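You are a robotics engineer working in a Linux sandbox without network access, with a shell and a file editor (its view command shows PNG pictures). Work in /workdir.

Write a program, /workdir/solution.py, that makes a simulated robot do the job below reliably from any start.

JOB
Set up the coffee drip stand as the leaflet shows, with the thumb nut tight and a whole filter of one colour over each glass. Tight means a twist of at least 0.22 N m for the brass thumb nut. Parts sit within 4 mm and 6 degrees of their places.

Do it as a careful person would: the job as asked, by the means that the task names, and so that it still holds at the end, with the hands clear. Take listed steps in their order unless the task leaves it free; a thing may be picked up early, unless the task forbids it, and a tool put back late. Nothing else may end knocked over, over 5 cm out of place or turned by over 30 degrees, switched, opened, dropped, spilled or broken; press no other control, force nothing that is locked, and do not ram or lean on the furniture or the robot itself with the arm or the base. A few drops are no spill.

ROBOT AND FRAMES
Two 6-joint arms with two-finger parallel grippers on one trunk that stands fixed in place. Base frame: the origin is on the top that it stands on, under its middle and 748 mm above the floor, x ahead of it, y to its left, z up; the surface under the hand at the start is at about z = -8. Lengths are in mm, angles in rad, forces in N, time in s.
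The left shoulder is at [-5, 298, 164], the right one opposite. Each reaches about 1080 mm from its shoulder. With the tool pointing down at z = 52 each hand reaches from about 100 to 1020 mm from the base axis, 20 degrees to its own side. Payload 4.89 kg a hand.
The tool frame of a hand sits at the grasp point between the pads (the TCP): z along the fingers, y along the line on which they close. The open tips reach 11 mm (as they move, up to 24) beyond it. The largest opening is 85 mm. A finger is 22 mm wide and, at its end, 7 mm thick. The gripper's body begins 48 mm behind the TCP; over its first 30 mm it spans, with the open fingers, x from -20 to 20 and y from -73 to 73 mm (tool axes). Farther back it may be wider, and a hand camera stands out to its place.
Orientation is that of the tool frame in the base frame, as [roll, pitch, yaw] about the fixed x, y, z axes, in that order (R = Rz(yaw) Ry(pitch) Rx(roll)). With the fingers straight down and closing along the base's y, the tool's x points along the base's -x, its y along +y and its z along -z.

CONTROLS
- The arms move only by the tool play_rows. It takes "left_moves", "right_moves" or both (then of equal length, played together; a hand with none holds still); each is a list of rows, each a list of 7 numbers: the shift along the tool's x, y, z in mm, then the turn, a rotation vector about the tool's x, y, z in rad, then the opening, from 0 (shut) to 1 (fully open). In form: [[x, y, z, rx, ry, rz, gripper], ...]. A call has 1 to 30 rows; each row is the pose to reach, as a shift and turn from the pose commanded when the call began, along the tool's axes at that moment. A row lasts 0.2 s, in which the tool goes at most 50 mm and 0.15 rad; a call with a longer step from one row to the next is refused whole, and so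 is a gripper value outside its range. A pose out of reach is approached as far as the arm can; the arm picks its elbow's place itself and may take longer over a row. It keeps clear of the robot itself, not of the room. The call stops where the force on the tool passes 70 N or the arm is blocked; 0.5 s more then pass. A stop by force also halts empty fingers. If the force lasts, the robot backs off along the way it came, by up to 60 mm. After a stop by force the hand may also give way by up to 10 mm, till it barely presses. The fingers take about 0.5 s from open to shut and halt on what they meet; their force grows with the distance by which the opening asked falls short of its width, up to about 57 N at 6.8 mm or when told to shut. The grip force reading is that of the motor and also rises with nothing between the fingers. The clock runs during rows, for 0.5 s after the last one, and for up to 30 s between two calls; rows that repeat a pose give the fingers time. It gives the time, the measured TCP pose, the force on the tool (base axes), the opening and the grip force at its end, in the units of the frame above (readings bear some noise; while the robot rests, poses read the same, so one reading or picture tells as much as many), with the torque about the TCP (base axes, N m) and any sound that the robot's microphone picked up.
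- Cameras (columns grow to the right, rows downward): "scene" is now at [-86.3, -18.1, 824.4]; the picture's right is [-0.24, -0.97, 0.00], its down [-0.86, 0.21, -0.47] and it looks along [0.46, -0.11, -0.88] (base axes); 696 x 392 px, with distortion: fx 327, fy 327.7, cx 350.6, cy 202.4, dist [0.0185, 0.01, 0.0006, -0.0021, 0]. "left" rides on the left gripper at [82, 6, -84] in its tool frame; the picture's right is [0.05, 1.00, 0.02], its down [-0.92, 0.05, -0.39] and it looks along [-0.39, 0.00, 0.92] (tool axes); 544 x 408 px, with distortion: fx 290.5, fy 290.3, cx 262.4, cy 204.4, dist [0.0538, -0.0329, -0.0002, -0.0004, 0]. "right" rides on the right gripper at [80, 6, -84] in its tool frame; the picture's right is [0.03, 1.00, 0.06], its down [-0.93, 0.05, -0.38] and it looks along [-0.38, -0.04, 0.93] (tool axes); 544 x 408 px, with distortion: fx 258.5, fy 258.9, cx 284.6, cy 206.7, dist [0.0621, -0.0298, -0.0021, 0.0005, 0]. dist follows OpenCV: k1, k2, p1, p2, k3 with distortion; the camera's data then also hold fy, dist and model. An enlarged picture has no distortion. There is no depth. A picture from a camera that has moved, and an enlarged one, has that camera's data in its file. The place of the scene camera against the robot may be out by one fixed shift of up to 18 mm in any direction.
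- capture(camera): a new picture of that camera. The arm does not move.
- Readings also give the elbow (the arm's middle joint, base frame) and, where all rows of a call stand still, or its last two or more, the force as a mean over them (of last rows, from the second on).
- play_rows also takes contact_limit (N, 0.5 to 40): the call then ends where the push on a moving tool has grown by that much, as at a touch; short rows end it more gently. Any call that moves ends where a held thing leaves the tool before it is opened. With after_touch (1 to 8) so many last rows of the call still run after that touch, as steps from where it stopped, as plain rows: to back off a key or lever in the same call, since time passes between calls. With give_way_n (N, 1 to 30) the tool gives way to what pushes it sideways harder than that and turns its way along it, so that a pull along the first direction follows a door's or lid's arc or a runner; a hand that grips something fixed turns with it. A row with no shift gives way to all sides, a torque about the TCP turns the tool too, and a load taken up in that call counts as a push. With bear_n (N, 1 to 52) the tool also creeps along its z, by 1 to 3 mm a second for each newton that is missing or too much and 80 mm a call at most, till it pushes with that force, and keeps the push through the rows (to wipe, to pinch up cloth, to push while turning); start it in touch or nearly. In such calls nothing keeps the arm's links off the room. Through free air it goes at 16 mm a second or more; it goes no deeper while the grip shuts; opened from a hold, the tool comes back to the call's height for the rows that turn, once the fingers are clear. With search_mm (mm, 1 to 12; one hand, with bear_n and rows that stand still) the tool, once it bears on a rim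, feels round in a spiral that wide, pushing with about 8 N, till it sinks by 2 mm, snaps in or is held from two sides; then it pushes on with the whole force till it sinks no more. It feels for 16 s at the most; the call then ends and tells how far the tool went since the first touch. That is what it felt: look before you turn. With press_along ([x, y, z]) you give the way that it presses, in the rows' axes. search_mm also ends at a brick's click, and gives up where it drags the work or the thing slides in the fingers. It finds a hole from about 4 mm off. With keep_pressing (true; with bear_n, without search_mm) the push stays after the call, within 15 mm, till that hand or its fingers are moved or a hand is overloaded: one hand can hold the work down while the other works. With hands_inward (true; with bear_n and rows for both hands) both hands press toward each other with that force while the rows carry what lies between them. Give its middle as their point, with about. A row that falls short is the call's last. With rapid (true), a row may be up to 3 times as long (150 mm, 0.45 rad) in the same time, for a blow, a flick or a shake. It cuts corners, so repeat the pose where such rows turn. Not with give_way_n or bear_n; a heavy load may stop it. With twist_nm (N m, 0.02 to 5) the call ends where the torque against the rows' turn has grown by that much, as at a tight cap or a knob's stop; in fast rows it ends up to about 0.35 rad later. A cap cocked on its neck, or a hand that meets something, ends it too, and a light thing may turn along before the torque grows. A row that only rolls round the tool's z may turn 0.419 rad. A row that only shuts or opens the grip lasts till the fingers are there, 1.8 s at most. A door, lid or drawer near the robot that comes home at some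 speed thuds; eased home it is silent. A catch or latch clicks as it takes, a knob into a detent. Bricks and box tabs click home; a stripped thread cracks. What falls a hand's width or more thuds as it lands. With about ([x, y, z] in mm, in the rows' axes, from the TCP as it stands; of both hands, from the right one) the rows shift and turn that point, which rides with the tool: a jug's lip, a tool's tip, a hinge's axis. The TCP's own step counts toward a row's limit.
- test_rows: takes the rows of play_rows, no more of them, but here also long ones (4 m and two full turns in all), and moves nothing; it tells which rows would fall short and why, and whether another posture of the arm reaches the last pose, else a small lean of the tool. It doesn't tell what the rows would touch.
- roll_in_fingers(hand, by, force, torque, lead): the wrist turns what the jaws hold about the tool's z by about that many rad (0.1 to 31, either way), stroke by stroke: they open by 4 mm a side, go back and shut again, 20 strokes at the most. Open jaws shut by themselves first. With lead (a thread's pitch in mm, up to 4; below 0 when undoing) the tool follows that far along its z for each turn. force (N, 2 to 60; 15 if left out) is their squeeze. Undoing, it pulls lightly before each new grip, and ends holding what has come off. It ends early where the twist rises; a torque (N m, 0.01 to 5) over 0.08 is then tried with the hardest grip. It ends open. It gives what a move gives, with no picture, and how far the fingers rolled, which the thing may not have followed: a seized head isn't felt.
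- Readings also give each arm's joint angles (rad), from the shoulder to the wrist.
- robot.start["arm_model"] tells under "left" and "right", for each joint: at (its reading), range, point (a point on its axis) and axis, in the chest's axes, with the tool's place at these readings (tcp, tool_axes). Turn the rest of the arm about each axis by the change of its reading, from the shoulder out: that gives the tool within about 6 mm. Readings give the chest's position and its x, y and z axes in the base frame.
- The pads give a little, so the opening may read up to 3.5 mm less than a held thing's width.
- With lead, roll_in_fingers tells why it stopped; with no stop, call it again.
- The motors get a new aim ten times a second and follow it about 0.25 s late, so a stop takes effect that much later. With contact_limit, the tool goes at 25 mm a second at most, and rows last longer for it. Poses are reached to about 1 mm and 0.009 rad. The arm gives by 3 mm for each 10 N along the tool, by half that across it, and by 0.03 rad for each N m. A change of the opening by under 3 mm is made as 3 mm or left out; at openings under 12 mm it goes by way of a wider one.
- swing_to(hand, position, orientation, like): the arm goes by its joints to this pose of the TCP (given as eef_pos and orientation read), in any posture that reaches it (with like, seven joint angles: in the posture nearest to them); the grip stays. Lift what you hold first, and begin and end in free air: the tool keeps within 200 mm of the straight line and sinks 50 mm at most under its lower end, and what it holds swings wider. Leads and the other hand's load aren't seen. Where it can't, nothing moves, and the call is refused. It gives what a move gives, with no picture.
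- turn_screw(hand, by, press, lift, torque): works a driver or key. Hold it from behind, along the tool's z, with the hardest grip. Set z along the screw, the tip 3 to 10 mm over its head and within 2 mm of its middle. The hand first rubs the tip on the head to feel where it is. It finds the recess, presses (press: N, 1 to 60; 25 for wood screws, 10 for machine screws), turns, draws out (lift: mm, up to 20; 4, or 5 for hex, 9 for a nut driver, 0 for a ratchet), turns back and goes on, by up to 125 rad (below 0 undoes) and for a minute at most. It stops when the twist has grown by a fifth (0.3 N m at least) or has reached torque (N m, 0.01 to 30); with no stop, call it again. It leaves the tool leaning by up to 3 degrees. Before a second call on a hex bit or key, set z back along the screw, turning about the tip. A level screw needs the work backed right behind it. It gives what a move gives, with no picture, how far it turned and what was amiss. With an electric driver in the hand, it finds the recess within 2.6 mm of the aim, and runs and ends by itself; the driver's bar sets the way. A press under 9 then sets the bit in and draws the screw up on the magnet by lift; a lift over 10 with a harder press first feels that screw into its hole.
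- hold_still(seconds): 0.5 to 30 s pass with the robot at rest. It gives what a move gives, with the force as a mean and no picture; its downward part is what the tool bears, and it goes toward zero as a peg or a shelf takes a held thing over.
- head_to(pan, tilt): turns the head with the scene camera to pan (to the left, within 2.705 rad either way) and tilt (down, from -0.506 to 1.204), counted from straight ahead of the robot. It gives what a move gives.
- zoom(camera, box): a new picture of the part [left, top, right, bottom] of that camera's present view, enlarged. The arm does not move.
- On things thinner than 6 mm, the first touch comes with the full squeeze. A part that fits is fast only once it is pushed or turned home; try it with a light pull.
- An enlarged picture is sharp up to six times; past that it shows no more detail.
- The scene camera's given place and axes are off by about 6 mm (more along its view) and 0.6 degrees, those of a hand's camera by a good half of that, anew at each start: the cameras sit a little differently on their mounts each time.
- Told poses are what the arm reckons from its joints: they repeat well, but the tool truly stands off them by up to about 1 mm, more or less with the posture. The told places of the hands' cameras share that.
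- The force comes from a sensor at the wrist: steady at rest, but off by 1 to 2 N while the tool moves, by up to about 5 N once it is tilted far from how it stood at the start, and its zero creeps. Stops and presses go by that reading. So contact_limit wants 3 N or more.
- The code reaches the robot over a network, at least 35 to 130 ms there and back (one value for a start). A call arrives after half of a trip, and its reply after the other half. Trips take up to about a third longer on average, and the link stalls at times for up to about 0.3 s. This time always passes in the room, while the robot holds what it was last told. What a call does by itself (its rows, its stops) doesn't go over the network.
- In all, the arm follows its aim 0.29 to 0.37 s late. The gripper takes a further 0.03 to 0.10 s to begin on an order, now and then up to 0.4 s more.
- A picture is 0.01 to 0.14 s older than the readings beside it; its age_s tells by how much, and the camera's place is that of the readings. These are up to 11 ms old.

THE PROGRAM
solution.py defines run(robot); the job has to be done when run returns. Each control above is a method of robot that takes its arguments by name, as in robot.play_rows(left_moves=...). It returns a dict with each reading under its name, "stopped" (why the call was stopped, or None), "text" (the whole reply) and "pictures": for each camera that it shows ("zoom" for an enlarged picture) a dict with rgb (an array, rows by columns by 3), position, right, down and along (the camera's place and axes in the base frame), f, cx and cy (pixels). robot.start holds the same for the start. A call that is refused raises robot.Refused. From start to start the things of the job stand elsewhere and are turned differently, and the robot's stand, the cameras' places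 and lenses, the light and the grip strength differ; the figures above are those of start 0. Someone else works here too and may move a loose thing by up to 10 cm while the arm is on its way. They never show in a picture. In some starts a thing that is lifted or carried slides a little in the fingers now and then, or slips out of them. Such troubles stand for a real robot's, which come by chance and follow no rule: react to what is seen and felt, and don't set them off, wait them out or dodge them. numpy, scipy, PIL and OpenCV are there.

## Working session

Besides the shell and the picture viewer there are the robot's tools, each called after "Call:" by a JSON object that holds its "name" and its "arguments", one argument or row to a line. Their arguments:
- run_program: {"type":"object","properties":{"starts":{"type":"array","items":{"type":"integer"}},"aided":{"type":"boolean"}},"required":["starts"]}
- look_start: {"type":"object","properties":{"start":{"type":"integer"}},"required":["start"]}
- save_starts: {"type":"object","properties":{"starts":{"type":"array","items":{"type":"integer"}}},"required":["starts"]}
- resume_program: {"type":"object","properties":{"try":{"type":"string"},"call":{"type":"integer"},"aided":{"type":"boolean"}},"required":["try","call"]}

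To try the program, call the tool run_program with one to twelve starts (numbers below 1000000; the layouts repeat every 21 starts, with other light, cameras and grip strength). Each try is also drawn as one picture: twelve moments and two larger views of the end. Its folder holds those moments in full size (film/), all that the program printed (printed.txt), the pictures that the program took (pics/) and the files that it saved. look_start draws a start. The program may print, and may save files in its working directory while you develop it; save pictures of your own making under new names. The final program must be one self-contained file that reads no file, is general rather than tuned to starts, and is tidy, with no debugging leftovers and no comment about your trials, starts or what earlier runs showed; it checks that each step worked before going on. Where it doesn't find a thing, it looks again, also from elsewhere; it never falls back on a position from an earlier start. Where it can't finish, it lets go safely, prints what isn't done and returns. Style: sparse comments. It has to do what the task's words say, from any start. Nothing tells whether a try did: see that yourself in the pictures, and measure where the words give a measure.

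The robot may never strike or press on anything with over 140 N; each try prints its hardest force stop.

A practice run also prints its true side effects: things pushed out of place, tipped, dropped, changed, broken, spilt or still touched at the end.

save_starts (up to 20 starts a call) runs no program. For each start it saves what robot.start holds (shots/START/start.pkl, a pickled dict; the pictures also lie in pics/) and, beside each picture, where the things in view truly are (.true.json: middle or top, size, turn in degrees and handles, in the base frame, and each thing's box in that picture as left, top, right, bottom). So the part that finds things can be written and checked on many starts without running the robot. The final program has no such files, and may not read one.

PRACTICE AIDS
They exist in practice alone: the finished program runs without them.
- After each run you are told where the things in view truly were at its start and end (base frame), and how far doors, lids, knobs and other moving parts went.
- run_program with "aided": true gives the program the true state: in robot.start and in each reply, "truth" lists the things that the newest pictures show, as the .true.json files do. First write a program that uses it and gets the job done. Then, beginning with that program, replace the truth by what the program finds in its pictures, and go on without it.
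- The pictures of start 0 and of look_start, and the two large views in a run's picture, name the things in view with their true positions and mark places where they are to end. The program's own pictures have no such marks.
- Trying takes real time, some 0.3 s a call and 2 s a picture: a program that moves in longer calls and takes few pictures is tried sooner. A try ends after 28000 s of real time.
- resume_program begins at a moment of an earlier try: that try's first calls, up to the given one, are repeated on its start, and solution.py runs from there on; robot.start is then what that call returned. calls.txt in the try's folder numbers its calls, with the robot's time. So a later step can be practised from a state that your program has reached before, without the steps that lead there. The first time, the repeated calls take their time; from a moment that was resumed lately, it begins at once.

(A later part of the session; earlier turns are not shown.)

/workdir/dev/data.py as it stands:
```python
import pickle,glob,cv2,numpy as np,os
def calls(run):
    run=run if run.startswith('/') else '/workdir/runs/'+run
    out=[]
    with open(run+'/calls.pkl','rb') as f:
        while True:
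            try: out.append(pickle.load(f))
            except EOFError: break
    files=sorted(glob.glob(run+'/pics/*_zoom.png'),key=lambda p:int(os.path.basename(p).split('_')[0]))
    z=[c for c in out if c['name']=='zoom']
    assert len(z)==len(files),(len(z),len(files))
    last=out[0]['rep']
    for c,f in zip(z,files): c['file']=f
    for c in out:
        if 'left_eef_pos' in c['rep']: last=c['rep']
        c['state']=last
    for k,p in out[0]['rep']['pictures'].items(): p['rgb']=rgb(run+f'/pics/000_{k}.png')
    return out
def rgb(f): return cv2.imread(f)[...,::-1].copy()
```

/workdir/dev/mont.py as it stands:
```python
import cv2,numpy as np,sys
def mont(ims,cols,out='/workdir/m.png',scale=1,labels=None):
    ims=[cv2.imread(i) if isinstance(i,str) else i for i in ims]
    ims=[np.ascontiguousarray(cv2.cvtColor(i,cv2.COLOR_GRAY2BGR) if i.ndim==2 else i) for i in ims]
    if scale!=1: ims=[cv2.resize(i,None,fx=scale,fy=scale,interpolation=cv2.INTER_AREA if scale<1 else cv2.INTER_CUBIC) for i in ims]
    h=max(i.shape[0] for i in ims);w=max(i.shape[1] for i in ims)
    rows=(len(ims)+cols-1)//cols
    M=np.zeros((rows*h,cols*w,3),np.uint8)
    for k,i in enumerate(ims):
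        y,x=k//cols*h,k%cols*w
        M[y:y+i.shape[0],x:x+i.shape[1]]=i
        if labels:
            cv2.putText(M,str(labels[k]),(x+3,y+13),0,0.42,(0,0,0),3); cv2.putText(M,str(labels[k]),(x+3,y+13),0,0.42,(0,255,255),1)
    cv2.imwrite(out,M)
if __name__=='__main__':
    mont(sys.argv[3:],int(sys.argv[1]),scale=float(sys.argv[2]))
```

```bash
cd /workdir && sed -n 1,330p dev/p4_job.py
```

```text
# ---------------------------------------------------------------- the job

ATTEMPTS = 6
PUSH = 48
LEANS = (0, *(sign * lean for lean in (0.1, 0.2, 0.33, 0.46, 0.6, 0.8, 1.0, 1.25, 1.45, 1.8, 2.1) for sign in (1, -1)))
PROBES = np.vstack([np.zeros(3), 1.2 * ring(5), -2.4 * ring(7), np.zeros(3)])

Grasp = namedtuple("Grasp", "merit arm pose opening")


def upright(place, heading, lean):
    return shift(*place) @ spin(heading) @ DOWN @ pitch(-lean)


def hover(poses):
    return shift(0, 0, 20) @ poses @ shift(0, 0, -45)


class Part(Thing):
    """A thing of the kit, which goes on its support at one end of the stand or in the middle."""

    def __init__(self, kind, colour, support=None, side=0):
        super().__init__(kind, colour)
        self.support, self.side, self.seated = support, side, support is None
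        self.false_leads = []

    @property
    def width(self):
        return GRIPS[self.kind].width * self.scale

    @property
    def headings(self):
        return circle(2 if self.shape[0].hx else 24)

    @property
    def seat(self):
        pose = self.support.pose @ shift((self.side - self.support.side) * SPAN * self.scale, 0, 0)
        beneath = SEATS[self.support.kind].height if self.support.support else 0
        return shift(0, 0, (SEATS[self.kind].height - beneath) * self.scale) @ pose

    def grip(self, heading, lean, height):
        """The tool's pose in the part's frame, with the fingertips at a height."""
        overlap = min(11, self.width / 3)
        pivot = height * self.scale + 3 + 8 * abs(np.sin(lean)) + (overlap - 3) * np.cos(lean)
        pivot += (self.radius + 3) * np.tan(max(abs(lean) - np.pi / 2, 0))
        return upright((0, 0, pivot), heading, lean) @ shift(0, 0, overlap - tip_reach(self.width))

    def accept(self, sighting, least=SURE):
        note(self, sighting, least)  # DEV
        if sighting.score > least:
            self.pose = sighting.thing.pose
        return sighting.score > least


class Job:
    def __init__(self, robot):
        self.robot = robot
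        self.arms = [Arm(robot, side) for side in ("left", "right")]
        self.arm = min(self.arms, key=lambda arm: arm.sign * arm.pose[1, 3])
        self.fixtures = [Thing("trunk", pose=np.eye(4))]
        self.fixtures += [Thing("foot", pose=shift(*arm.foot[:2], 0)) for arm in self.arms]
        self.base = Part("base", "wooden")
        bridge = Part("bridge", "wooden", self.base)
        saucers = [Part("saucer", "green", bridge, 1), Part("saucer", "red", bridge, -1)]
        chambers = [Part("chamber", saucer.colour, saucer, saucer.side) for saucer in saucers]
        self.parts = [Part("glass", "clear", self.base, side) for side in (1, -1)]
        self.parts += [bridge, Part("nut", "brass", bridge), *saucers, *chambers]
        self.parts += [Part(kind, chamber.colour, chamber, chamber.side)
                       for kind in ("press", "lid") for chamber in chambers]
        self.scene, self.scene_views, self.hand_views, self.surveys = None, [], [], 0

    @property
    def table(self):
        return 0 if self.base.pose is None else self.base.pose[2, 3]

    def things(self, but=None):
        return [thing for thing in (*self.fixtures, self.base, *self.parts)
                if thing.pose is not None and thing not in (but, self.arm.load)]

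    # ------------------------------------------------------------ moving

    def other(self, arm):
        return self.arms[arm is self.arms[0]]

    def obstacles(self, arm):
        return self.things() + self.other(arm).limbs(self.other(arm).pose)

    def park(self, arm):
        """Swings an arm out to its side, as far as there is a way."""
        if arm.sign * arm.pose[1, 3] < 750:
            obstacles = self.obstacles(arm)
            arm.travel(arm.rests[arm.clearance(arm.rests, obstacles, WIDEST) > 25], obstacles, WIDEST)

    def use(self, arm):
        self.park(self.other(arm))
        self.arm = arm

    def go_view(self, target, distance, lean, twist=None):
        """Brings the hand's camera before a target, as nearly as it can at the distance, lean and twist."""
        arm, obstacles = self.arm, self.obstacles(self.arm)
        past_load = arm.load is not None and arm.load.kind == "bridge"
        ray = np.array((-0.39, 0.33, 0.86) if past_load else (-0.2, 0, 0.98))
        options = np.array([(farther, tipped, heading) for farther in (0, 60, 120)
                            for tipped in (0, -0.2, 0.2, 0.45) for heading in circle(24)])
        poses = np.array([upright(target, heading, lean + tipped)
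                          @ shift(*-(arm.camera.mount[:3, 3] + (distance + farther) * ray))
                          for farther, tipped, heading in options])
        margins, twists, _ = arm.posture(poses)
        twist = arm.twist(arm.pose) / 2 if twist is None else twist
        order = np.argsort(options[:, 0] / 35 + 5 * abs(options[:, 1]) + abs(twists - twist))
        usable = (margins > 5) & (arm.clearance(poses, obstacles, arm.gap if arm.load else WIDEST) > 20)
        arm.travel(poses[order[usable[order]]][:40:5], obstacles, None if arm.load else WIDEST)

    # ------------------------------------------------------------ finding

    def survey(self):
        """Pictures of the whole table from the hands, turned differently each time, and then from the head."""
        self.hand_views = []
        for arm in sorted(self.arms, key=lambda arm: arm is not self.arm):
            self.use(arm)
            for x, y in ((120, -20), (310, 100), (310, 370), (300, 630)):
                with suppress(NoWay):
                    self.go_view(np.array([x, arm.sign * y, 0]), 545, -0.39, (0, 1.2, -1.2)[self.surveys % 3])
                    self.hand_views += [arm.look(box=(left, 0, left + 0.66, 0.72)) for left in (0, 0.34)]
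        self.surveys += 1
        self.park(self.arm)
        self.scene_views = [self.scene.view(np.eye(4), (x, y, 0) + patch_of(300, 600))
                            for x in (200, 600) for y in (-230, 230)]

    def find_glasses_by_feet(self):
        self.robot.head_to(pan=0.0, tilt=1.15)
        self.scene = Camera(self.robot, "scene", self.robot.capture(camera="scene")["pictures"]["scene"], np.eye(4))
        self.scene.view(np.eye(4), TABLE_SPOTS)
        feet = [arm.foot * (1, 1, 0) for arm in self.arms]
        views = [self.scene.view(np.eye(4), foot + patch_of(240, 480)) for foot in feet]
        spots = np.vstack([foot + patch_of(150, 100) for foot in feet])
        for glass in self.parts[:2]:
            glass.scale = 1.04
            found = search(glass, views, spots, glass.resting(0), UNMEASURED, self.things())
            glass.accept(found)
            glass.scale = found.thing.scale

    def read_leaflet(self):
        """Notes where the leaflet stands. Returns 1 if it shows the green filter on the left, else -1."""
        stances = [spin(heading) @ shift(0, 0, 39) @ pitch(-1.08) @ spin(side * np.pi / 2)
                   for heading in np.linspace(-0.5, 0.5, 7) for side in (-1, 1)]
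        spots = SEARCH_SPOTS + (400, 0, 0)
        found = search(Thing("panel", "green"), self.scene_views, spots, stances, UNMEASURED)
        for arm in self.arms:
            for y in (0, 300 * arm.sign):
                if found.score < 0.6:
                    with suppress(NoWay):
                        self.use(arm)
                        self.go_view(np.array([600, y, 40]), 500, 0.1)
                        found = search(found.thing, [arm.look(box=WHOLE)], spots, stances, UNMEASURED)
        if found.score < 0.6:
            raise Trouble("the leaflet was not found")
        left = np.sign(found.thing.pose[1, 0])
        heading = heading_of(found.thing.pose) - left * np.pi / 2
        pose = shift(*found.thing.middle[:2], 0) @ spin(heading) @ shift(*-PANEL_ON_LEAFLET[:2, 3], 0)
        self.fixtures.append(Thing("leaflet", pose=pose))
        print("leaflet", round(found.score, 2), left, pose[:2, 3].round())  # DEV
        return left

    def stand(self):
        """The base with all that is seated on it, as one thing."""
        shape = list(self.base.shape)
        for part in self.parts:
            rise = SEATS[part.kind].height - THREAD * (part.kind == "nut")
            for slab in part.shape if part.seated else ():
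                stuff = slab.stuff if part.colour == "wooden" or slab.stuff == VOID else TRIM
                shape.append(slab._replace(z0=min(slab.z0, slab.z1 - 4) + rise, z1=slab.z1 + rise,
                                           x=slab.x + part.side * SPAN, stuff=stuff))
        return Thing("base", "wooden", self.base.pose, self.base.scale, shape)

    def move_stand(self, pose):
        change = pose @ inverse(self.base.pose)
        for part in (self.base, *self.parts):
            if part.seated:
                part.pose = change @ part.pose

    def refind_stand(self):
        stand = self.stand()
        stances = [spin(heading_of(stand.pose) + turn) for turn in np.linspace(-0.9, 0.9, 13)]
        for lean in (-0.2, 0.15, -0.45):
            self.go_view(self.base.middle, 400, lean)
            found = search(stand, [self.arm.look(box=WHOLE)], stand.pose[:3, 3] + patch_of(100, 100),
                           stances, UNMEASURED)
            note(self.base, found, FAINT)  # DEV
            if found.score > FAINT:
                self.move_stand(shift(0, 0, self.table - found.thing.pose[2, 3]) @ found.thing.pose)
                return
        raise Trouble("the stand is not where it was")

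    def calibrate(self, arm):
        """Corrects a hand's camera from all round the stand; the first to do so also measures the kit."""
        self.use(arm)
        freedom = SLIDING if any(other.calibrated for other in self.arms) else UNMEASURED
        for _ in range(3):
            stand, views = self.stand(), []
            for distance, lean, twist in ((380, -0.2, -2.6), (270, 0.25, -1.4), (330, -0.65, 0),
                                          (240, -0.2, 0.3), (380, 0.2, 1.5), (260, -0.2, 2.6)):
                self.go_view(self.base.middle - 25 * UP, distance, lean, twist)
                views.append(arm.look(stand.hull()))
            for reach in (20, 6):
                score, stand = fit(stand, views, freedom, self.fixtures, reach, [arm.camera])
            print("calibrated", arm.side, round(score, 2), round(stand.scale, 3), stand.pose[:3, 3].round(1))  # DEV
            if score > SURE and min(agreement(stand, view, self.fixtures) for view in views) > FAINT:
                self.move_stand(stand.pose)
                for part in (self.base, *self.parts):
                    part.scale = stand.scale
                arm.calibrated = True
                return views
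            arm.camera.correction = np.eye(4)
            self.refind_stand()
        raise Trouble(f"the {arm.side} camera could not measure the stand")

    def calibrate_arms(self):
        """Calibrates the arms that need it and can get to the stand. Returns their pictures."""
        views = []
        for arm in self.arms:
            if not arm.calibrated:
                with suppress(NoWay):
                    views += self.calibrate(arm)
        if not any(arm.calibrated for arm in self.arms):
            raise Trouble("neither arm can get to the stand")
        return views

    def lettering(self, pose, views):
        """How golden the front of the post looks, if the base has that pose."""
        points = apply(pose, self.base.scale * LABEL)
        facing = [view for view in views if unit(points[0] - view.eye) @ pose[:3, 1] > 0.15]
        return max((view.tint("brass", points).mean() for view in facing if view.shows(points).all()), default=-0.7)

    def seek(self, part, views, spots):
        """The best sighting of a loose part, standing or toppled, about the spots."""
        spots, others = spots * (1, 1, 0) + (self.table + 3) * UP, self.things(part) + part.false_leads
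        found = search(part, views, spots, part.resting(0), LOOSE, others)
        if found.score < SURE and part.kind in TOPPLED and views is not self.scene_views:
            found = likeliest(found, search(part, views, spots, part.resting(TOPPLED[part.kind]), LOOSE, others))
        return found

    def find_parts(self):
        calibrated = [arm.camera for arm in self.arms if arm.calibrated]
        views = [view for view in self.hand_views if view.camera in calibrated]
        for part in sorted(self.parts, key=lambda part: (part.colour == "clear", -part.radius)):
            if not part.seated:
                found = self.seek(part, views, SEARCH_SPOTS)
                if found.score < SURE:
                    found = likeliest(found, self.seek(part, self.scene_views, SEARCH_SPOTS))
                part.accept(found, FAINT)

    def inspect(self, part, lean, earlier=()):
        """Measures a part from close by, looking round for it if it has moved. Returns the pictures of it."""
        for tipped in (0, 0.3, -0.25, 0):
            self.go_view(part.middle, 250, lean + tipped)
            views = [*earlier, self.arm.look(part.hull())]
            found = refine(part, views, LOOSE, self.things(part))
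            if part.accept(found):
                return views
            earlier = ()
            around = self.seek(part, [self.arm.look(box=WHOLE)], part.middle + patch_of(150, 100))
            part.accept(likeliest(found, around), FAINT)
        if not part.seated:
            part.false_leads.append(part.at(part.pose))
            part.pose = None
        raise Trouble("it is not where it was")

    def is_still_there(self, part, freedom, others):
        """Whether a picture from where the hand is shows a part about where it was, which it measures anew."""
        return part.accept(refine(part, [self.arm.look(part.hull())], freedom, others), STILL)

    def prepare(self):
        self.find_glasses_by_feet()
        for arm in self.arms:
            arm.rise(max(0, 340 - arm.pose[2, 3]), 44)
        while self.base.pose is None:
            if self.surveys == 3:
                raise Trouble("the stand's base was not found")
            self.survey()
            found = likeliest(*(search(self.base, [view], SEARCH_SPOTS, self.base.resting(0), UNMEASURED)
                                for view in self.hand_views + self.scene_views))
            if self.base.accept(found, FAINT):
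                self.base.scale = found.thing.scale
        green_left = self.read_leaflet()
        views = self.calibrate_arms()
        # Seen from the lettered front, the base's x runs to the right; from here on it points to the green end.
        turned = self.base.pose @ spin(np.pi)
        if green_left * (self.lettering(self.base.pose, views) - self.lettering(turned, views)) > 0:
            self.base.pose = turned
        self.find_parts()
        self.parts[:2] = sorted(self.parts[:2], key=lambda glass: np.inf if glass.pose is None else
                                min(norm(glass.middle - arm.foot) for arm in self.arms))

    # ------------------------------------------------------------ handling

    def effort(self, arm, part):
        return norm(part.middle - arm.foot) / 120 - 1.2 * (arm is self.arm)

    def plan(self, part, tried):
        """The best grasp of a part that can also set it on its seat, unlike those tried."""
        grip = GRIPS[part.kind]
        options = np.array([(heading, lean, height)
                            for height in grip.heights for lean in LEANS for heading in part.headings])
        frames = np.array([part.grip(*option) for option in options])
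        poses, leans = part.pose @ frames, abs(options[:, 1])
        costs = 8 * leans + 3 * (leans > grip.lean) - options[:, 2] / 4 + 3 * abs(poses[:, 2, 1])
        costs += sum(5 * (poses[:, :3, 1] @ grasp.pose[:3, 1]) ** 4 for grasp in tried)
        floor = Thing("floor", pose=shift(0, 0, part.hull()[:, 2].min()))
        grasps = []
        for arm in self.arms:
            margins, twists, _ = arm.posture(poses)
            at_seat = np.min([arm.posture(shift(0, 0, rise) @ part.seat @ frames)[0] for rise in (0, 70)], axis=0)
            at_seat = np.repeat(at_seat.reshape(-1, len(part.headings)).max(1), len(part.headings))
            margins = np.min([margins, arm.posture(hover(poses))[0], at_seat - 5], axis=0)
            usable = np.flatnonzero((margins > 0) & (poses[:, 2, 2] < -0.55) & arm.calibrated)
            things = self.things(part) + self.other(arm).limbs(self.other(arm).rests[0])
            effort = self.effort(arm, part) + sum(grasp.arm is arm for grasp in tried) ** 2
            for spare in (14, 8):
                opening, ends = min(part.width + spare, WIDEST), poses[usable]
                stages = ends, (ends + hover(ends)) / 2, hover(ends)
                gaps = np.min([arm.clearance(stage, things, opening) for stage in stages], axis=0)
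                merits = np.minimum(gaps, 6) + np.minimum(gaps, 20) / 10 + spare / 4 - effort
                merits += (np.minimum(margins, 10) / 10 - 0.4 * abs(twists) - costs)[usable]
                clear = (gaps > -2) & (arm.clearance(ends, [floor], opening) > -1.5)
                grasps += [Grasp(merit, arm, pose, opening) for merit, pose in zip(merits[clear], ends[clear])]
        if not grasps:
            raise Trouble("no hand can get at it")
```

```bash
cd /workdir && sed -n 331,625p dev/p4_job.py; cat dev/rec.py
```

```text
        return max(grasps, key=lambda grasp: grasp.merit)

    def covered(self, part, view, points):
        """Those of some points, given in a part's frame, on which something lies."""
        points = apply(part.pose, part.scale * points)
        return points[(view.tint(part.colour, points) < -0.1) & view.shows(points, self.things(part))]

    def pinned_end(self, bridge, view):
        """The end of the bridge, 1 or -1, on which something lies, or 0."""
        counts = [len(self.covered(bridge, view, 36 * ring(40) + (side * SPAN, 0, 12))) for side in (1, -1)]
        return int(counts[0] > counts[1] + 3) - int(counts[1] > counts[0] + 3)

    def far_wall(self, start):
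        """Points on the far wall of the tray that stretches along the y of a pose."""
        self.go_view(apply(start, (0, 250, 0)), 430, -0.3)
        view = self.arm.look(box=WHOLE)
        lanes = [apply(start, np.linspace((x, 200, 0), (x, 400, 0), 101)) for x in range(-150, 151, 15)]
        ends = [np.argmax(view.tint("blue", lane) < -0.1) for lane in lanes]
        print("  far wall", start[:2, 1], np.array(ends))  # DEV
        return [lane[end - 1] for lane, end in zip(lanes, ends) if end > max(30, max(ends) - 10)][1:-1]

    def brace(self, helper, walls, heading):
        """Takes hold of a tray at one of the points on its wall, which runs along the heading."""
        poses = np.array([upright(wall, heading + turn, lean) @ shift(0, 0, -tip_reach(0))
                          for wall in walls for turn in (0, np.pi) for lean in LEANS[:7]])
        obstacles = self.obstacles(helper)
        room = np.minimum(helper.clearance(poses, obstacles, 36), helper.posture(shift(0, 0, 70) @ poses)[0] + 15)
        print("  room", np.sort(-room)[:25].round())  # DEV
        helper.travel(shift(0, 0, 25) @ poses[np.argsort(-room)[:np.sum(room > 12)]], obstacles, 36)
        helper.line(shift(0, 0, -37) @ helper.pose, 4, contact_limit=4)
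        helper.rise(1.5)
        helper.open_to(0)
        print("  brace", helper.pose.round(2), helper.gap)  # DEV
        if not helper.holds(6):
            raise Trouble("the fingers missed its tray")

    def push_loose(self, way):
        """Pushes steadily till the resistance ends, or else eases off again."""
        arm, start = self.arm, self.arm.pose
        for force in [PUSH] * 110 + [0] * 10:
            step = np.clip((force + arm.force @ way) / 4, -5, 5) * way @ arm.pose[:3, :3]
            stop = arm.send(np.tile(np.r_[step, 0, 0, 0], (4, 1)))
            print("  push", arm.pose[:3, 3], arm.force, arm.gap, stop)  # DEV
            if stop or ((arm.pose - start)[:3, 3] @ way > 25 and norm(arm.force) < 10):
                break

    def free(self, press, rim):
        """Pushes a press out from under the points of a tray's rim, while the other hand holds the tray."""
        arm, helper = self.arm, self.other(self.arm)

        def grip_along(way):
            foot, heading = shift(*press.middle[:2], press.pose[2, 3]), np.arctan2(way[1], way[0])
            grips = np.array([foot @ press.grip(heading + turn, 0, 13) for turn in (-np.pi / 2, np.pi / 2)])
            return grips[abs(arm.posture(grips)[1]).argmin()]

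        inward = np.cross(UP, np.linalg.svd(rim - rim.mean(0))[2][0])
        inward *= np.sign((press.middle - rim.mean(0)) @ inward)
        across = np.arctan2(-inward[0], inward[1])
        walls = self.far_wall(shift(*press.middle[:2], self.table + 11) @ spin(across))
        if not walls:
            raise Trouble("the tray that it is caught in cannot be made out")
        arm.travel([hover(grip_along(inward))], self.obstacles(arm), 30)
        try:
            self.brace(helper, walls, across)
            if not press.accept(self.seek(press, [arm.look(box=WHOLE)], press.middle[None])):
                raise Trouble("it has moved")
            way = unit((helper.pose[:3, 3] - press.middle) * (1, 1, 0))
            arm.travel([hover(grip_along(way))], self.obstacles(arm))
            arm.line(grip_along(way), 5, contact_limit=6)
            arm.open_to(0)
            if arm.holds(press.width):
                self.push_loose(way)
                arm.line(shift(0, 0, -10) @ arm.pose, 3, contact_limit=4)
        finally:
            self.let_go()
            self.use(helper)

    def pick(self, part, tried):
        self.use(min((arm for arm in self.arms if arm.calibrated), key=lambda arm: self.effort(arm, part)))
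        views = self.inspect(part, -0.1)
        if part.kind == "press" and not part.toppled:
            rim = self.covered(part, views[0], PLATE)
            if len(rim) > 0.06 * len(PLATE):
                self.free(part, rim)
                raise Trouble("it had to be worked loose first")
        pinned = self.pinned_end(part, views[0]) if part.kind == "bridge" else 0
        tried.append(self.plan(part, tried))
        _, arm, grasp, opening = tried[-1]
        hold = inverse(grasp) @ part.pose
        self.use(arm)
        arm.travel([hover(grasp)], self.obstacles(arm), opening)
        views.append(arm.look(part.hull()))
        found = refine(part, views, LOOSE, self.things(part))
        if not part.accept(found, FAINT) or refine(part, views[1:], LOOSE, self.things(part)).score < STILL:
            raise Trouble("it has moved")
        grasp = part.pose @ inverse(hold)
        if arm.is_off(hover(grasp), 5, 0.06):
            arm.line(hover(grasp))
        arm.line(grasp, 5, contact_limit=6)
        if arm.is_off(grasp, 4.5, 0.1):
            raise Trouble("the fingers met something on their way")
        if not self.is_still_there(part, LOOSE, self.things(part)):
            raise Trouble("it has moved")
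        arm.open_to(part.width - 4.5)
        print(f"  grip {arm.side} lean {np.pi - tilt_of(hold):.2f} gap {arm.gap - part.width:.1f} sq {arm.squeeze} F {arm.force} pinned {pinned}")  # DEV
        if not arm.holds(part.width):
            raise Trouble("the fingers missed it")
        arm.load, arm.hold, arm.taken_at = part, hold, arm.pose
        if pinned:
            arm.line(shift(*-45 * pinned * part.pose[:3, 0]) @ arm.pose, 8, contact_limit=15)
            arm.taken_at = arm.pose
        arm.rise(100, 16)
        if hold[2, 2] > 0:
            # Held from beneath, it is laid down with its top away from the arm, where the hand can get at that.
            level = unit(np.array([part.pose[:3, 2], part.middle - arm.foot]) * (1, 1, 0))
            arm.taken_at = part.moved(swing(*level)).pose @ inverse(hold)
            raise Trouble("it has to be turned round first")

    def landing(self, part):
        """The tool's pose that seats the held part, and how far above that the hand has to let go."""
        arm = self.arm
        ends = np.array([part.seat @ spin(heading) @ inverse(arm.hold) for heading in part.headings])
        margins, twists, _ = arm.posture(ends)
        margins = np.minimum(margins, arm.posture(shift(0, 0, 60) @ ends)[0])
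        for drop in np.arange(0, SEATS[part.kind].depth * part.scale, 2):
            gaps = arm.clearance(shift(0, 0, drop) @ ends, self.obstacles(arm), part.width + 6, with_load=False)
            usable = (margins > 0) & (gaps > 2)
            if usable.any():
                merits = np.minimum(gaps, 12) / 2 - abs(twists - arm.twist(arm.pose))
                return ends[usable][merits[usable].argmax()], drop
        raise Trouble("the hand cannot seat it as it is held")

    def measure_hold(self, part):
        """Sees anew how a part sits in the fingers."""
        arm = self.arm
        part.pose = arm.pose @ arm.hold
        if not arm.holds(part.width) or not self.is_still_there(part, HELD, self.things()):
            raise Trouble("it has slipped")
        arm.hold = inverse(arm.pose) @ part.pose

    def feel_in(self, part, end, drop):
        """Lowers the held part, at places round the supposed one, till it sinks into its seat."""
        arm, seat, rim = self.arm, SEATS[part.kind], -np.inf
        target = end @ arm.hold
        for probe in PROBES:
            self.measure_hold(part)
            end = target @ inverse(arm.hold)
            start, bottom = (shift(*(probe + z * UP)) @ end for z in (arm.pose[2, 3] - end[2, 3], drop or -6))
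            touched = arm.play(paced(straight(start, bottom), 3), contact_limit=4)
            height = arm.pose[2, 3] - end[2, 3]
            print(f"  touch {touched} {height:.1f} drop {drop} at {(arm.pose - end)[:2, 3].round(1)}")  # DEV
            if not touched and not self.is_still_there(part.support, SLIDING, self.things(part.support)):
                break
            if height < max(seat.slack + drop, rim - 0.6 * seat.depth):
                return
            if height < seat.depth + 4:
                rim = max(rim, height)
            arm.rise(8)
        raise Trouble("it does not go into its seat")

    def place(self, part):
        arm, support = self.arm, part.support
        for second_look in (False, True):
            end, _ = self.landing(part)
            self.go_view(part.seat[:3, 3], 170 + SEATS[part.kind].depth + part.height, 0, arm.twist(end))
            self.measure_hold(part)
            if self.is_still_there(support, SLIDING, [*self.things(support), part]):
                break
            if second_look:
                raise Trouble(f"the {support} is not where it was")
            self.refind_stand()
        end, drop = self.landing(part)
        above = shift(0, 0, SEATS[part.kind].depth * part.scale + 20) @ end
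        arm.travel([above], self.obstacles(arm))
        self.feel_in(part, end, drop)
        arm.open_to(part.width + 6)
        arm.load, part.pose = None, part.seat
        arm.rise(SEATS[part.kind].depth + 30, 20)

    def confirm(self, part, sunk=0):
        """Makes sure, if in doubt from a second side, that a part sits on its seat."""
        views = ()
        for lean in (-0.2, 0.2):
            views = self.inspect(part, lean, views)
            if len(views) > 1:
                self.is_still_there(part.support, SLIDING, self.things(part.support))
            seat = shift(0, 0, -sunk) @ part.seat
            error = part.middle - part.at(seat).middle
            print(f"  sits {error.round(1)} tilt {tilt_of(part.pose):.2f}")  # DEV
            if norm(error[:2]) < 3.3 and abs(error[2]) < 4 and tilt_of(part.pose) < max(0.08, 2.5 / part.radius):
                part.pose = shift(*part.middle[:2], seat[2, 3]) @ spin(heading_of(part.pose))
                part.seated = True
                return
        raise Trouble("it does not sit right")

    def tighten(self, nut):
        """Runs the nut down the thread stroke by stroke, then twists it tight while pressing the stand down."""
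        arm = self.arm
        grip = shift(*nut.middle[:2], nut.seat[2, 3] - THREAD * nut.scale) @ nut.grip(0, 0, 8)
        wound = grip @ spin(arm.twist(grip) - 2.7)
        arm.travel([shift(0, 0, 40) @ wound], self.obstacles(arm), nut.width + 12)
        arm.line(wound, 5, contact_limit=6)
        for _ in range(16):
            arm.open_to(nut.width - 4.5)
            if not arm.holds(nut.width):
                raise Trouble("the fingers missed it")
            stop = arm.roll(5.0, 0.34, bear_n=4, twist_nm=0.15)
            print("  stroke", arm.pose[:3, 3].round(1), arm.force, arm.torque[2], (stop or "")[:70])  # DEV
            if stop and self.twist_tight():
                arm.open_to(nut.width + 12)
                arm.rise(50)
                return
            arm.open_to(nut.width + 10)
            arm.roll(arm.twist(arm.pose) - 2.7, 0.41)
            arm.line(wound)
        raise Trouble("it does not get tight")

    def twist_tight(self):
        """Turns on in small steps till the torque, averaged as it trembles, stays high. False if it stays low."""
        arm, torques = self.arm, np.zeros(8)
        arm.open_to(arm.opening - 3)
        for count in range(60):
            arm.roll(0.03 * (torques[-1] < TIGHT + 0.05), 0.1, bear_n=14, keep_pressing=True)
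            torques = np.r_[torques[1:], arm.torque[2]]
            print("  tight", arm.force, round(heading_of(arm.pose), 2), arm.torque[2])  # DEV
            if torques.mean() > TIGHT or (count > 12 and torques.mean() < 0.1):
                break
        return torques.mean() > TIGHT

    def let_go(self):
        """Sets down whatever the hand holds where it came from, and lifts the hand clear."""
        arm, part = self.arm, self.arm.load
        if part and arm.squeeze > 6:
            arm.travel([shift(0, 0, 40) @ arm.taken_at], self.obstacles(arm))
            arm.line(shift(0, 0, -10) @ arm.taken_at, 4, contact_limit=4)
            part.pose = arm.pose @ arm.hold
        elif part:
            part.pose = shift(*(arm.pose @ arm.hold)[:2, 3], self.table) @ spin(heading_of(arm.pose @ arm.hold))
        arm.load = None
        if arm.squeeze > 6:
            arm.open_to(arm.gap + 10)
        arm.rise(np.clip(340 - arm.pose[2, 3], 0, 70), 20)

    def install(self, part):
        tried = []
        for attempt in range(ATTEMPTS):
            self.robot.tag = str(part); print(f"{self.robot.n} t={self.robot.t:.0f} {part} #{attempt}")  # DEV
            try:
                if not part.seated:
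                    if self.calibrate_arms() or part.pose is None or attempt == 3:
                        self.survey()
                        self.find_parts()
                    if part.pose is None:
                        raise Trouble("it was not found")
                    self.pick(part, tried)
                    self.place(part)
                    self.confirm(part)
                else:
                    self.refind_stand()
                    self.inspect(part, -0.2)
                if part.kind == "nut":
                    self.tighten(part)
                    self.refind_stand()
                    part.pose = shift(0, 0, -THREAD * part.scale) @ part.seat
                    self.confirm(part, THREAD * part.scale)
                return
            except Trouble as trouble:
                print(f"{part}: {trouble}")
                self.let_go()
        raise Trouble(f"the {part} could not be fitted")

    def withdraw(self):
        with suppress(Trouble):
            self.let_go()
        with suppress(Trouble):
            self.park(self.arm)


def run(robot):
    job = Job(robot)
    done = 0
    try:
        job.prepare()
        for part in job.parts:
            job.install(part)
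            done += 1
        print("The drip stand is set up.")
    except Trouble as trouble:
        print(f"Stopped, as {trouble}. Not done: {', '.join(map(str, job.parts[done:]))}.")
    finally:
        job.withdraw()


import pickle as _pk, sys as _sys, time as _time
class Recorder:
    """dev only: logs all calls and replies"""
    def __init__(s, robot):
        s._r=robot; s.start=robot.start; s.Refused=robot.Refused; s.n=0; s.truth={}; s.t0=_time.time(); s.tag=''; s.t=0
        s.f=open('log.txt','w'); s._note(robot.start); s._dump('start',{},robot.start,[])
    def _note(s,rep):
        gl=[t for t in rep.get('truth') or [] if t['name']=='tasting glass']
        for t in rep.get('truth') or []:
            if t['name']!='tasting glass': s.truth[t['name']]=t
        s.glasses=gl
    def _dump(s,name,kw,rep,stack):
        rep=dict(rep); rep['pictures']={c:{k:v for k,v in p.items() if k!='rgb'} for c,p in rep.get('pictures',{}).items()}
        with open('calls.pkl','ab') as f: _pk.dump(dict(n=s.n,name=name,kw=kw,rep=rep,stack=stack,tag=s.tag),f)
    def __getattr__(s,name):
        def call(**kw):
            f=_sys._getframe(1); stack=[]
            while f and f.f_code.co_name!='run': stack.append(f.f_code.co_name); f=f.f_back
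            rep=getattr(s._r,name)(**kw); s.n+=1; s._note(rep); s._dump(name,kw,rep,stack); s.t=rep.get('t',s.t)
            h=kw.get('hand') or ('left' if 'left_moves' in kw else 'right' if 'right_moves' in kw else None)
            line=f"{s.n} t={s.t} real={_time.time()-s.t0:.0f} {name} {'<'.join(stack[:4])} [{s.tag}] { {k:(len(v) if 'moves' in k else v) for k,v in kw.items()} }"
            if h and h+'_eef_pos' in rep: line+=f" {rep[h+'_eef_pos']} gap {rep[h+'_finger_gap']} sq {rep[h+'_finger_force']} F{rep[h+'_force']} T{rep[h+'_wrist_torque']}"
            ex={k:v for k,v in rep.items() if not k.startswith(('left_','right_','chest','head','left joints','right joints','stopped in')) and k not in('text','truth','pictures','t','taken') and v}
            print(line,ex or '',file=s.f,flush=True)
            return rep
        return call
def note(part,found,least):
    t=found.thing; who=_sys._getframe(2).f_code.co_name
    if who=='is_still_there': who=_sys._getframe(3).f_code.co_name+'?'
    if t.pose is None: print(f'  {who} {part} none'); return
    print(f"  {who} {part} {found.score:.2f}{'' if found.score>least else ' LOW'} {t.middle.round(1)} tilt {np.degrees(tilt_of(t.pose)):.0f}",'' if part.pose is None else f'd {(t.middle-part.middle).round(1)}')
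np.set_printoptions(suppress=True)
_run=run
def run(robot):
    import contextlib, traceback
    with open('out.txt','w',buffering=1) as f, contextlib.redirect_stdout(f):
        try: _run(Recorder(robot))
        except Exception: traceback.print_exc(file=f); print('CRASH',file=_sys.stderr)
```

```bash
cd /workdir/dev && cat t_d.py; echo ------; cat t_c.py; echo -----; cat vlib.py; echo ----; cat summ.py; ls ../runs | tail -30
```

```text
from vlib import *
import re
ims=[];labs=[]
for d in sorted(glob.glob('/workdir/runs/026_start428')):
    R=Run(os.path.basename(d))
    out=open(d+'/out.txt').read(); recal(R)
    for col in ('green','red'):
        p=np.array(re.findall(r'place\? %s saucer \S+ \[(.*?)\]'%col,out)[0].split(),float)
        sa=Thing('saucer',col,None,R.scale); sa.pose=shift(*p)@shift(0,0,-sa.height/2)
        t=Thing('chamber',col,shift(0,0,8*R.scale)@sa.pose,R.scale)
        c=next(z for z in R.Z if z['tag']==col+' chamber' and 'confirm' in z['stack']); v=R.view(c)
        s1,t1=refine(t,[v],LOOSE,[sa]); s2,t2=refine(t,[v],(20,20,5,1e-4,1e-4,.2,1e-5),[sa]); s3,t3=refine(t,[v],(20,20,5,.02,.02,.2,1e-5),[sa])
        print(R.name,col,*[f'{s:.2f} {(x.middle-t.middle).round(1)} {tilt_of(x.pose):.2f} |' for s,x in ((s1,t1),(s2,t2),(s3,t3))],flush=True)
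        if tilt_of(t1.pose)>.04: ims+=[draw(v,[x],[sa],crop=300) for x in (t1,t2)]; labs+=[R.name,'upright']
mont(ims,4,labels=labs)
------
from vlib import *
import re
ims=[];labs=[]
R=Run('026_start425'); recal(R)
out=open('../runs/026_start425/out.txt').read()
P=re.findall(r'measure_hold\? brass nut \S+(?: LOW)? \[(.*?)\]',out)
Z=[z for z in R.Z if z['tag']=='brass nut' and 'measure_hold' in z['stack']]
for p,c in zip(P,Z):
    v=R.view(c); t=Thing('nut','brass',None,R.scale); t.pose=shift(*np.array(p.split(),float))@shift(0,0,-t.height/2)
    s,t=refine(t,[v],HELD); agreement(t,v,()); print(c['n'],s,agreement.last)
    ims.append(draw(v,[t],crop=320)); labs.append(c['n'])
R=Run('026_start428'); recal(R)
for c in R.Z:
    if 138<c['n']<155 and c['kw']['box'][2]-c['kw']['box'][0]>540: ims.append(cv2.resize(cv2.imread(c['file']),(320,240))); labs.append(c['n'])
mont(ims,4,labels=labs)
-----
import sys,time; sys.path.insert(0,'/workdir/dev')
from data import *
from mont import mont
for _f in ('p1_shapes','p2_vision','p3_arm'): exec(compile(open(f'/workdir/dev/{_f}.py').read(),f'/workdir/dev/{_f}.py','exec'))
np.set_printoptions(suppress=True,precision=2,linewidth=200)
AIDED=['011_start6','011_start7','011_start12','011_start17']+['012_start%d'%s for s in (2,5,8,13,16,18,19)]
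def pose_of(r,s): return frame(Rotation.from_euler('xyz',r[s+'_orientation']).as_rotvec(),r[s+'_eef_pos'])
class Run:
    def __init__(s,name):
        s.name=name; s.C=calls(name); s.start=s.C[0]['rep']
        s.cams={c:Camera(s,c,s.start['pictures'][c],pose_of(s.start,c) if c!='scene' else np.eye(4)) for c in ('left','right','scene')}
        s.Z=[c for c in s.C if c['name']=='zoom']
        s.scale=next((t['size'][0]/260 for c in s.C for t in c['rep'].get('truth') or [] if t['name']=='phin stand base'),1)
        try:
            cal=pickle.load(open(f'/workdir/dev/cal/{name}.pkl','rb')); s.scale=cal['scale']; s.base=Thing('base','wooden',cal['base'],s.scale)
            for c in ('left','right'): s.cams[c].correction=cal[c]; s.cams[c].table_colours=cal[c+'w']
        except FileNotFoundError: pass
    def view(s,c):
        if isinstance(c,int): c=next(z for z in s.Z if z['n']==c)
        cam=c['kw']['camera']; p=dict(c['rep']['pictures']['zoom'],rgb=rgb(c['file'])); b=None
        if cam!='scene':
            b=hand_balls(c['state'][cam+'_finger_gap']); b[:,:3]=apply(pose_of(c['state'],cam),b[:,:3])
        v=s.cams[cam].develop(p,b); v.call=c
        return v
    def views(s,tag): return [s.view(c) for c in s.Z if c['tag'].startswith(tag)]
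    def truth(s,c):
        out=[]
        for t in c['rep'].get('truth') or []:
            w=t['name'].split(); kind=w[-1]
            if kind not in GRIPS and kind!='base': continue
            th=Thing(kind,{'phin':'wooden','filter':'wooden','tasting':'clear'}.get(w[0],w[0]),None,s.scale)
            th.pose=shift(*t['centre'])@spin(np.radians(t['yaw']))@shift(0,0,-th.height/2); th.q=t; out.append(th)
        return out
def draw(view,things,others=(),k=1,offset=0,crop=None):
    im=cv2.resize(view.rgb[...,::-1],None,fx=k,fy=k,interpolation=cv2.INTER_CUBIC)
    for t in things:
        o=view.outline(t,[x for x in others if x is not t])
        if not len(o[0]): continue
        px=(view.trace(t,o,offset)[1]+.5)*k-.5
        for p in px: cv2.circle(im,tuple((p*8).round().astype(int).tolist()),8,(255,255,0),-1,cv2.LINE_AA,3)
    if crop:
        c=view.project(things[0].middle)*k; r=(things[0].radius*1.3+things[0].height*.3)/view.grain(things[0].middle)*k; z=crop/2/r
        im=cv2.warpAffine(im,np.float32([[z,0,crop/2-c[0]*z],[0,z,crop/2-c[1]*z]]),(crop,crop))
    return im
def recal(R):
    """calibrates an unaided run's cameras from its recorded views"""
    import re
    if hasattr(R,'base'): return
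    out=open(f'/workdir/runs/{R.name}/out.txt').read()
    first=list(__import__('itertools').takewhile(lambda c:'calibrate' not in c['stack'],R.Z))
    views=[R.view(c) for c in first if c['kw']['camera']!='scene']
    base=Thing('base','wooden'); m=re.search(r'calibrated \w+ \S+ (\S+) \[(.*)\]',out); p=np.array(m.group(2).split(),float)
    st=likeliest(*(search(base,[v],p[None]*(1,1,0),base.resting(0),UNMEASURED) for v in views)).thing; fr=UNMEASURED
    cal={}
    for side in ('left','right'):
        vs=[R.view(c) for c in R.Z if c['stack'][2:3]==['calibrate'] and c['kw']['camera']==side][:6]
        if vs:
            for reach in (20,6): sc,st=fit(st,vs,fr,(),reach,[R.cams[side]])
            fr=SLIDING
        cal[side]=R.cams[side].correction; cal[side+'w']=R.cams[side].table_colours
    R.scale=cal['scale']=st.scale; cal['base']=st.pose; R.base=st
    pickle.dump(cal,open(f'/workdir/dev/cal/{R.name}.pkl','wb'))
def first_survey(R):
    out=[]
    for c in R.Z:
        if 'survey' in c['stack']:
            if c['kw']['camera']=='scene': break
            out.append(R.view(c))
    return out
----
"""summ.py PREFIX: condensed view of runs/PREFIX*/out.txt"""
import sys,glob,re
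for d in sorted(glob.glob(f'/workdir/runs/{sys.argv[1]}*'),key=lambda d:int(d.split('start')[1])):
    L=open(d+'/out.txt').read().splitlines(); last=open(d+'/log.txt').read().splitlines()[-1].split()
    sits=[[float(x) for x in re.findall(r'-?\d+\.\d*',l)] for l in L if l.startswith('  sits')]
    T=[float(l.split()[-1]) for l in L if l.startswith('  tight')]
    print('==',d.split('/')[-1],*last[:3],'| cal',[l.split()[2] for l in L if l.startswith('calibrated')],'strokes',sum('stroke' in l for l in L),'tight',len(T),round(sum(T[-8:])/8,2),'drops',[l.split()[4] for l in L if l.startswith('  touch') and l.split()[4]!='0.0'],'maxlean',max([l.split()[3] for l in L if l.startswith('  grip')],default=0),'|',L[-1][:150])
    head=''; touches=[]
    for l in L[:-1]:
        w=l.split()
        if not w: continue
        if w[0]=='touch': touches.append(w[2]+('' if w[1]=='True' else 'n')); continue
        if touches and not w[0].startswith('feel'):
            if len(touches)>1 or ('bridge' in head and float(touches[0].strip('n'))>3): print('   ',head,'touches',*touches)
            touches=[]
        if re.match(r'\d+ t=',l): head=l; continue
        m=re.search(r' (\d\.\d\d)( LOW)? \[',l)
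        if l.startswith(('leaflet','calibrated')) or 'by_feet' in l or 'stroke' in l or w[0]=='tight': continue
        if w[0]=='sits':
            x=[float(v) for v in re.findall(r'-?\d+\.\d*',l)]
            if (x[0]**2+x[1]**2)**.5>2.2 or abs(x[2])>3 or x[3]>.07: print('   ',head,l)
        elif w[0]=='grip':
            if w[-1]!='0' or float(w[7])<12: print('   ',head,l)
        elif not m or float(m.group(1))<.55: print('   ',head.split(' ')[0],l[:130].strip())
020_start118
020_start13
020_start15
020_start6
021_start13
022_start118
023_start13
024_start118
025_start118
026_start420
026_start421
026_start422
026_start424
026_start425
026_start428
026_start429
026_start430
026_start431
026_start432
026_start434
026_start436
027_start421
028_start421
029_start421
030_start421
031_start421
032_start421
033_start421
034_start421
035_start421
```

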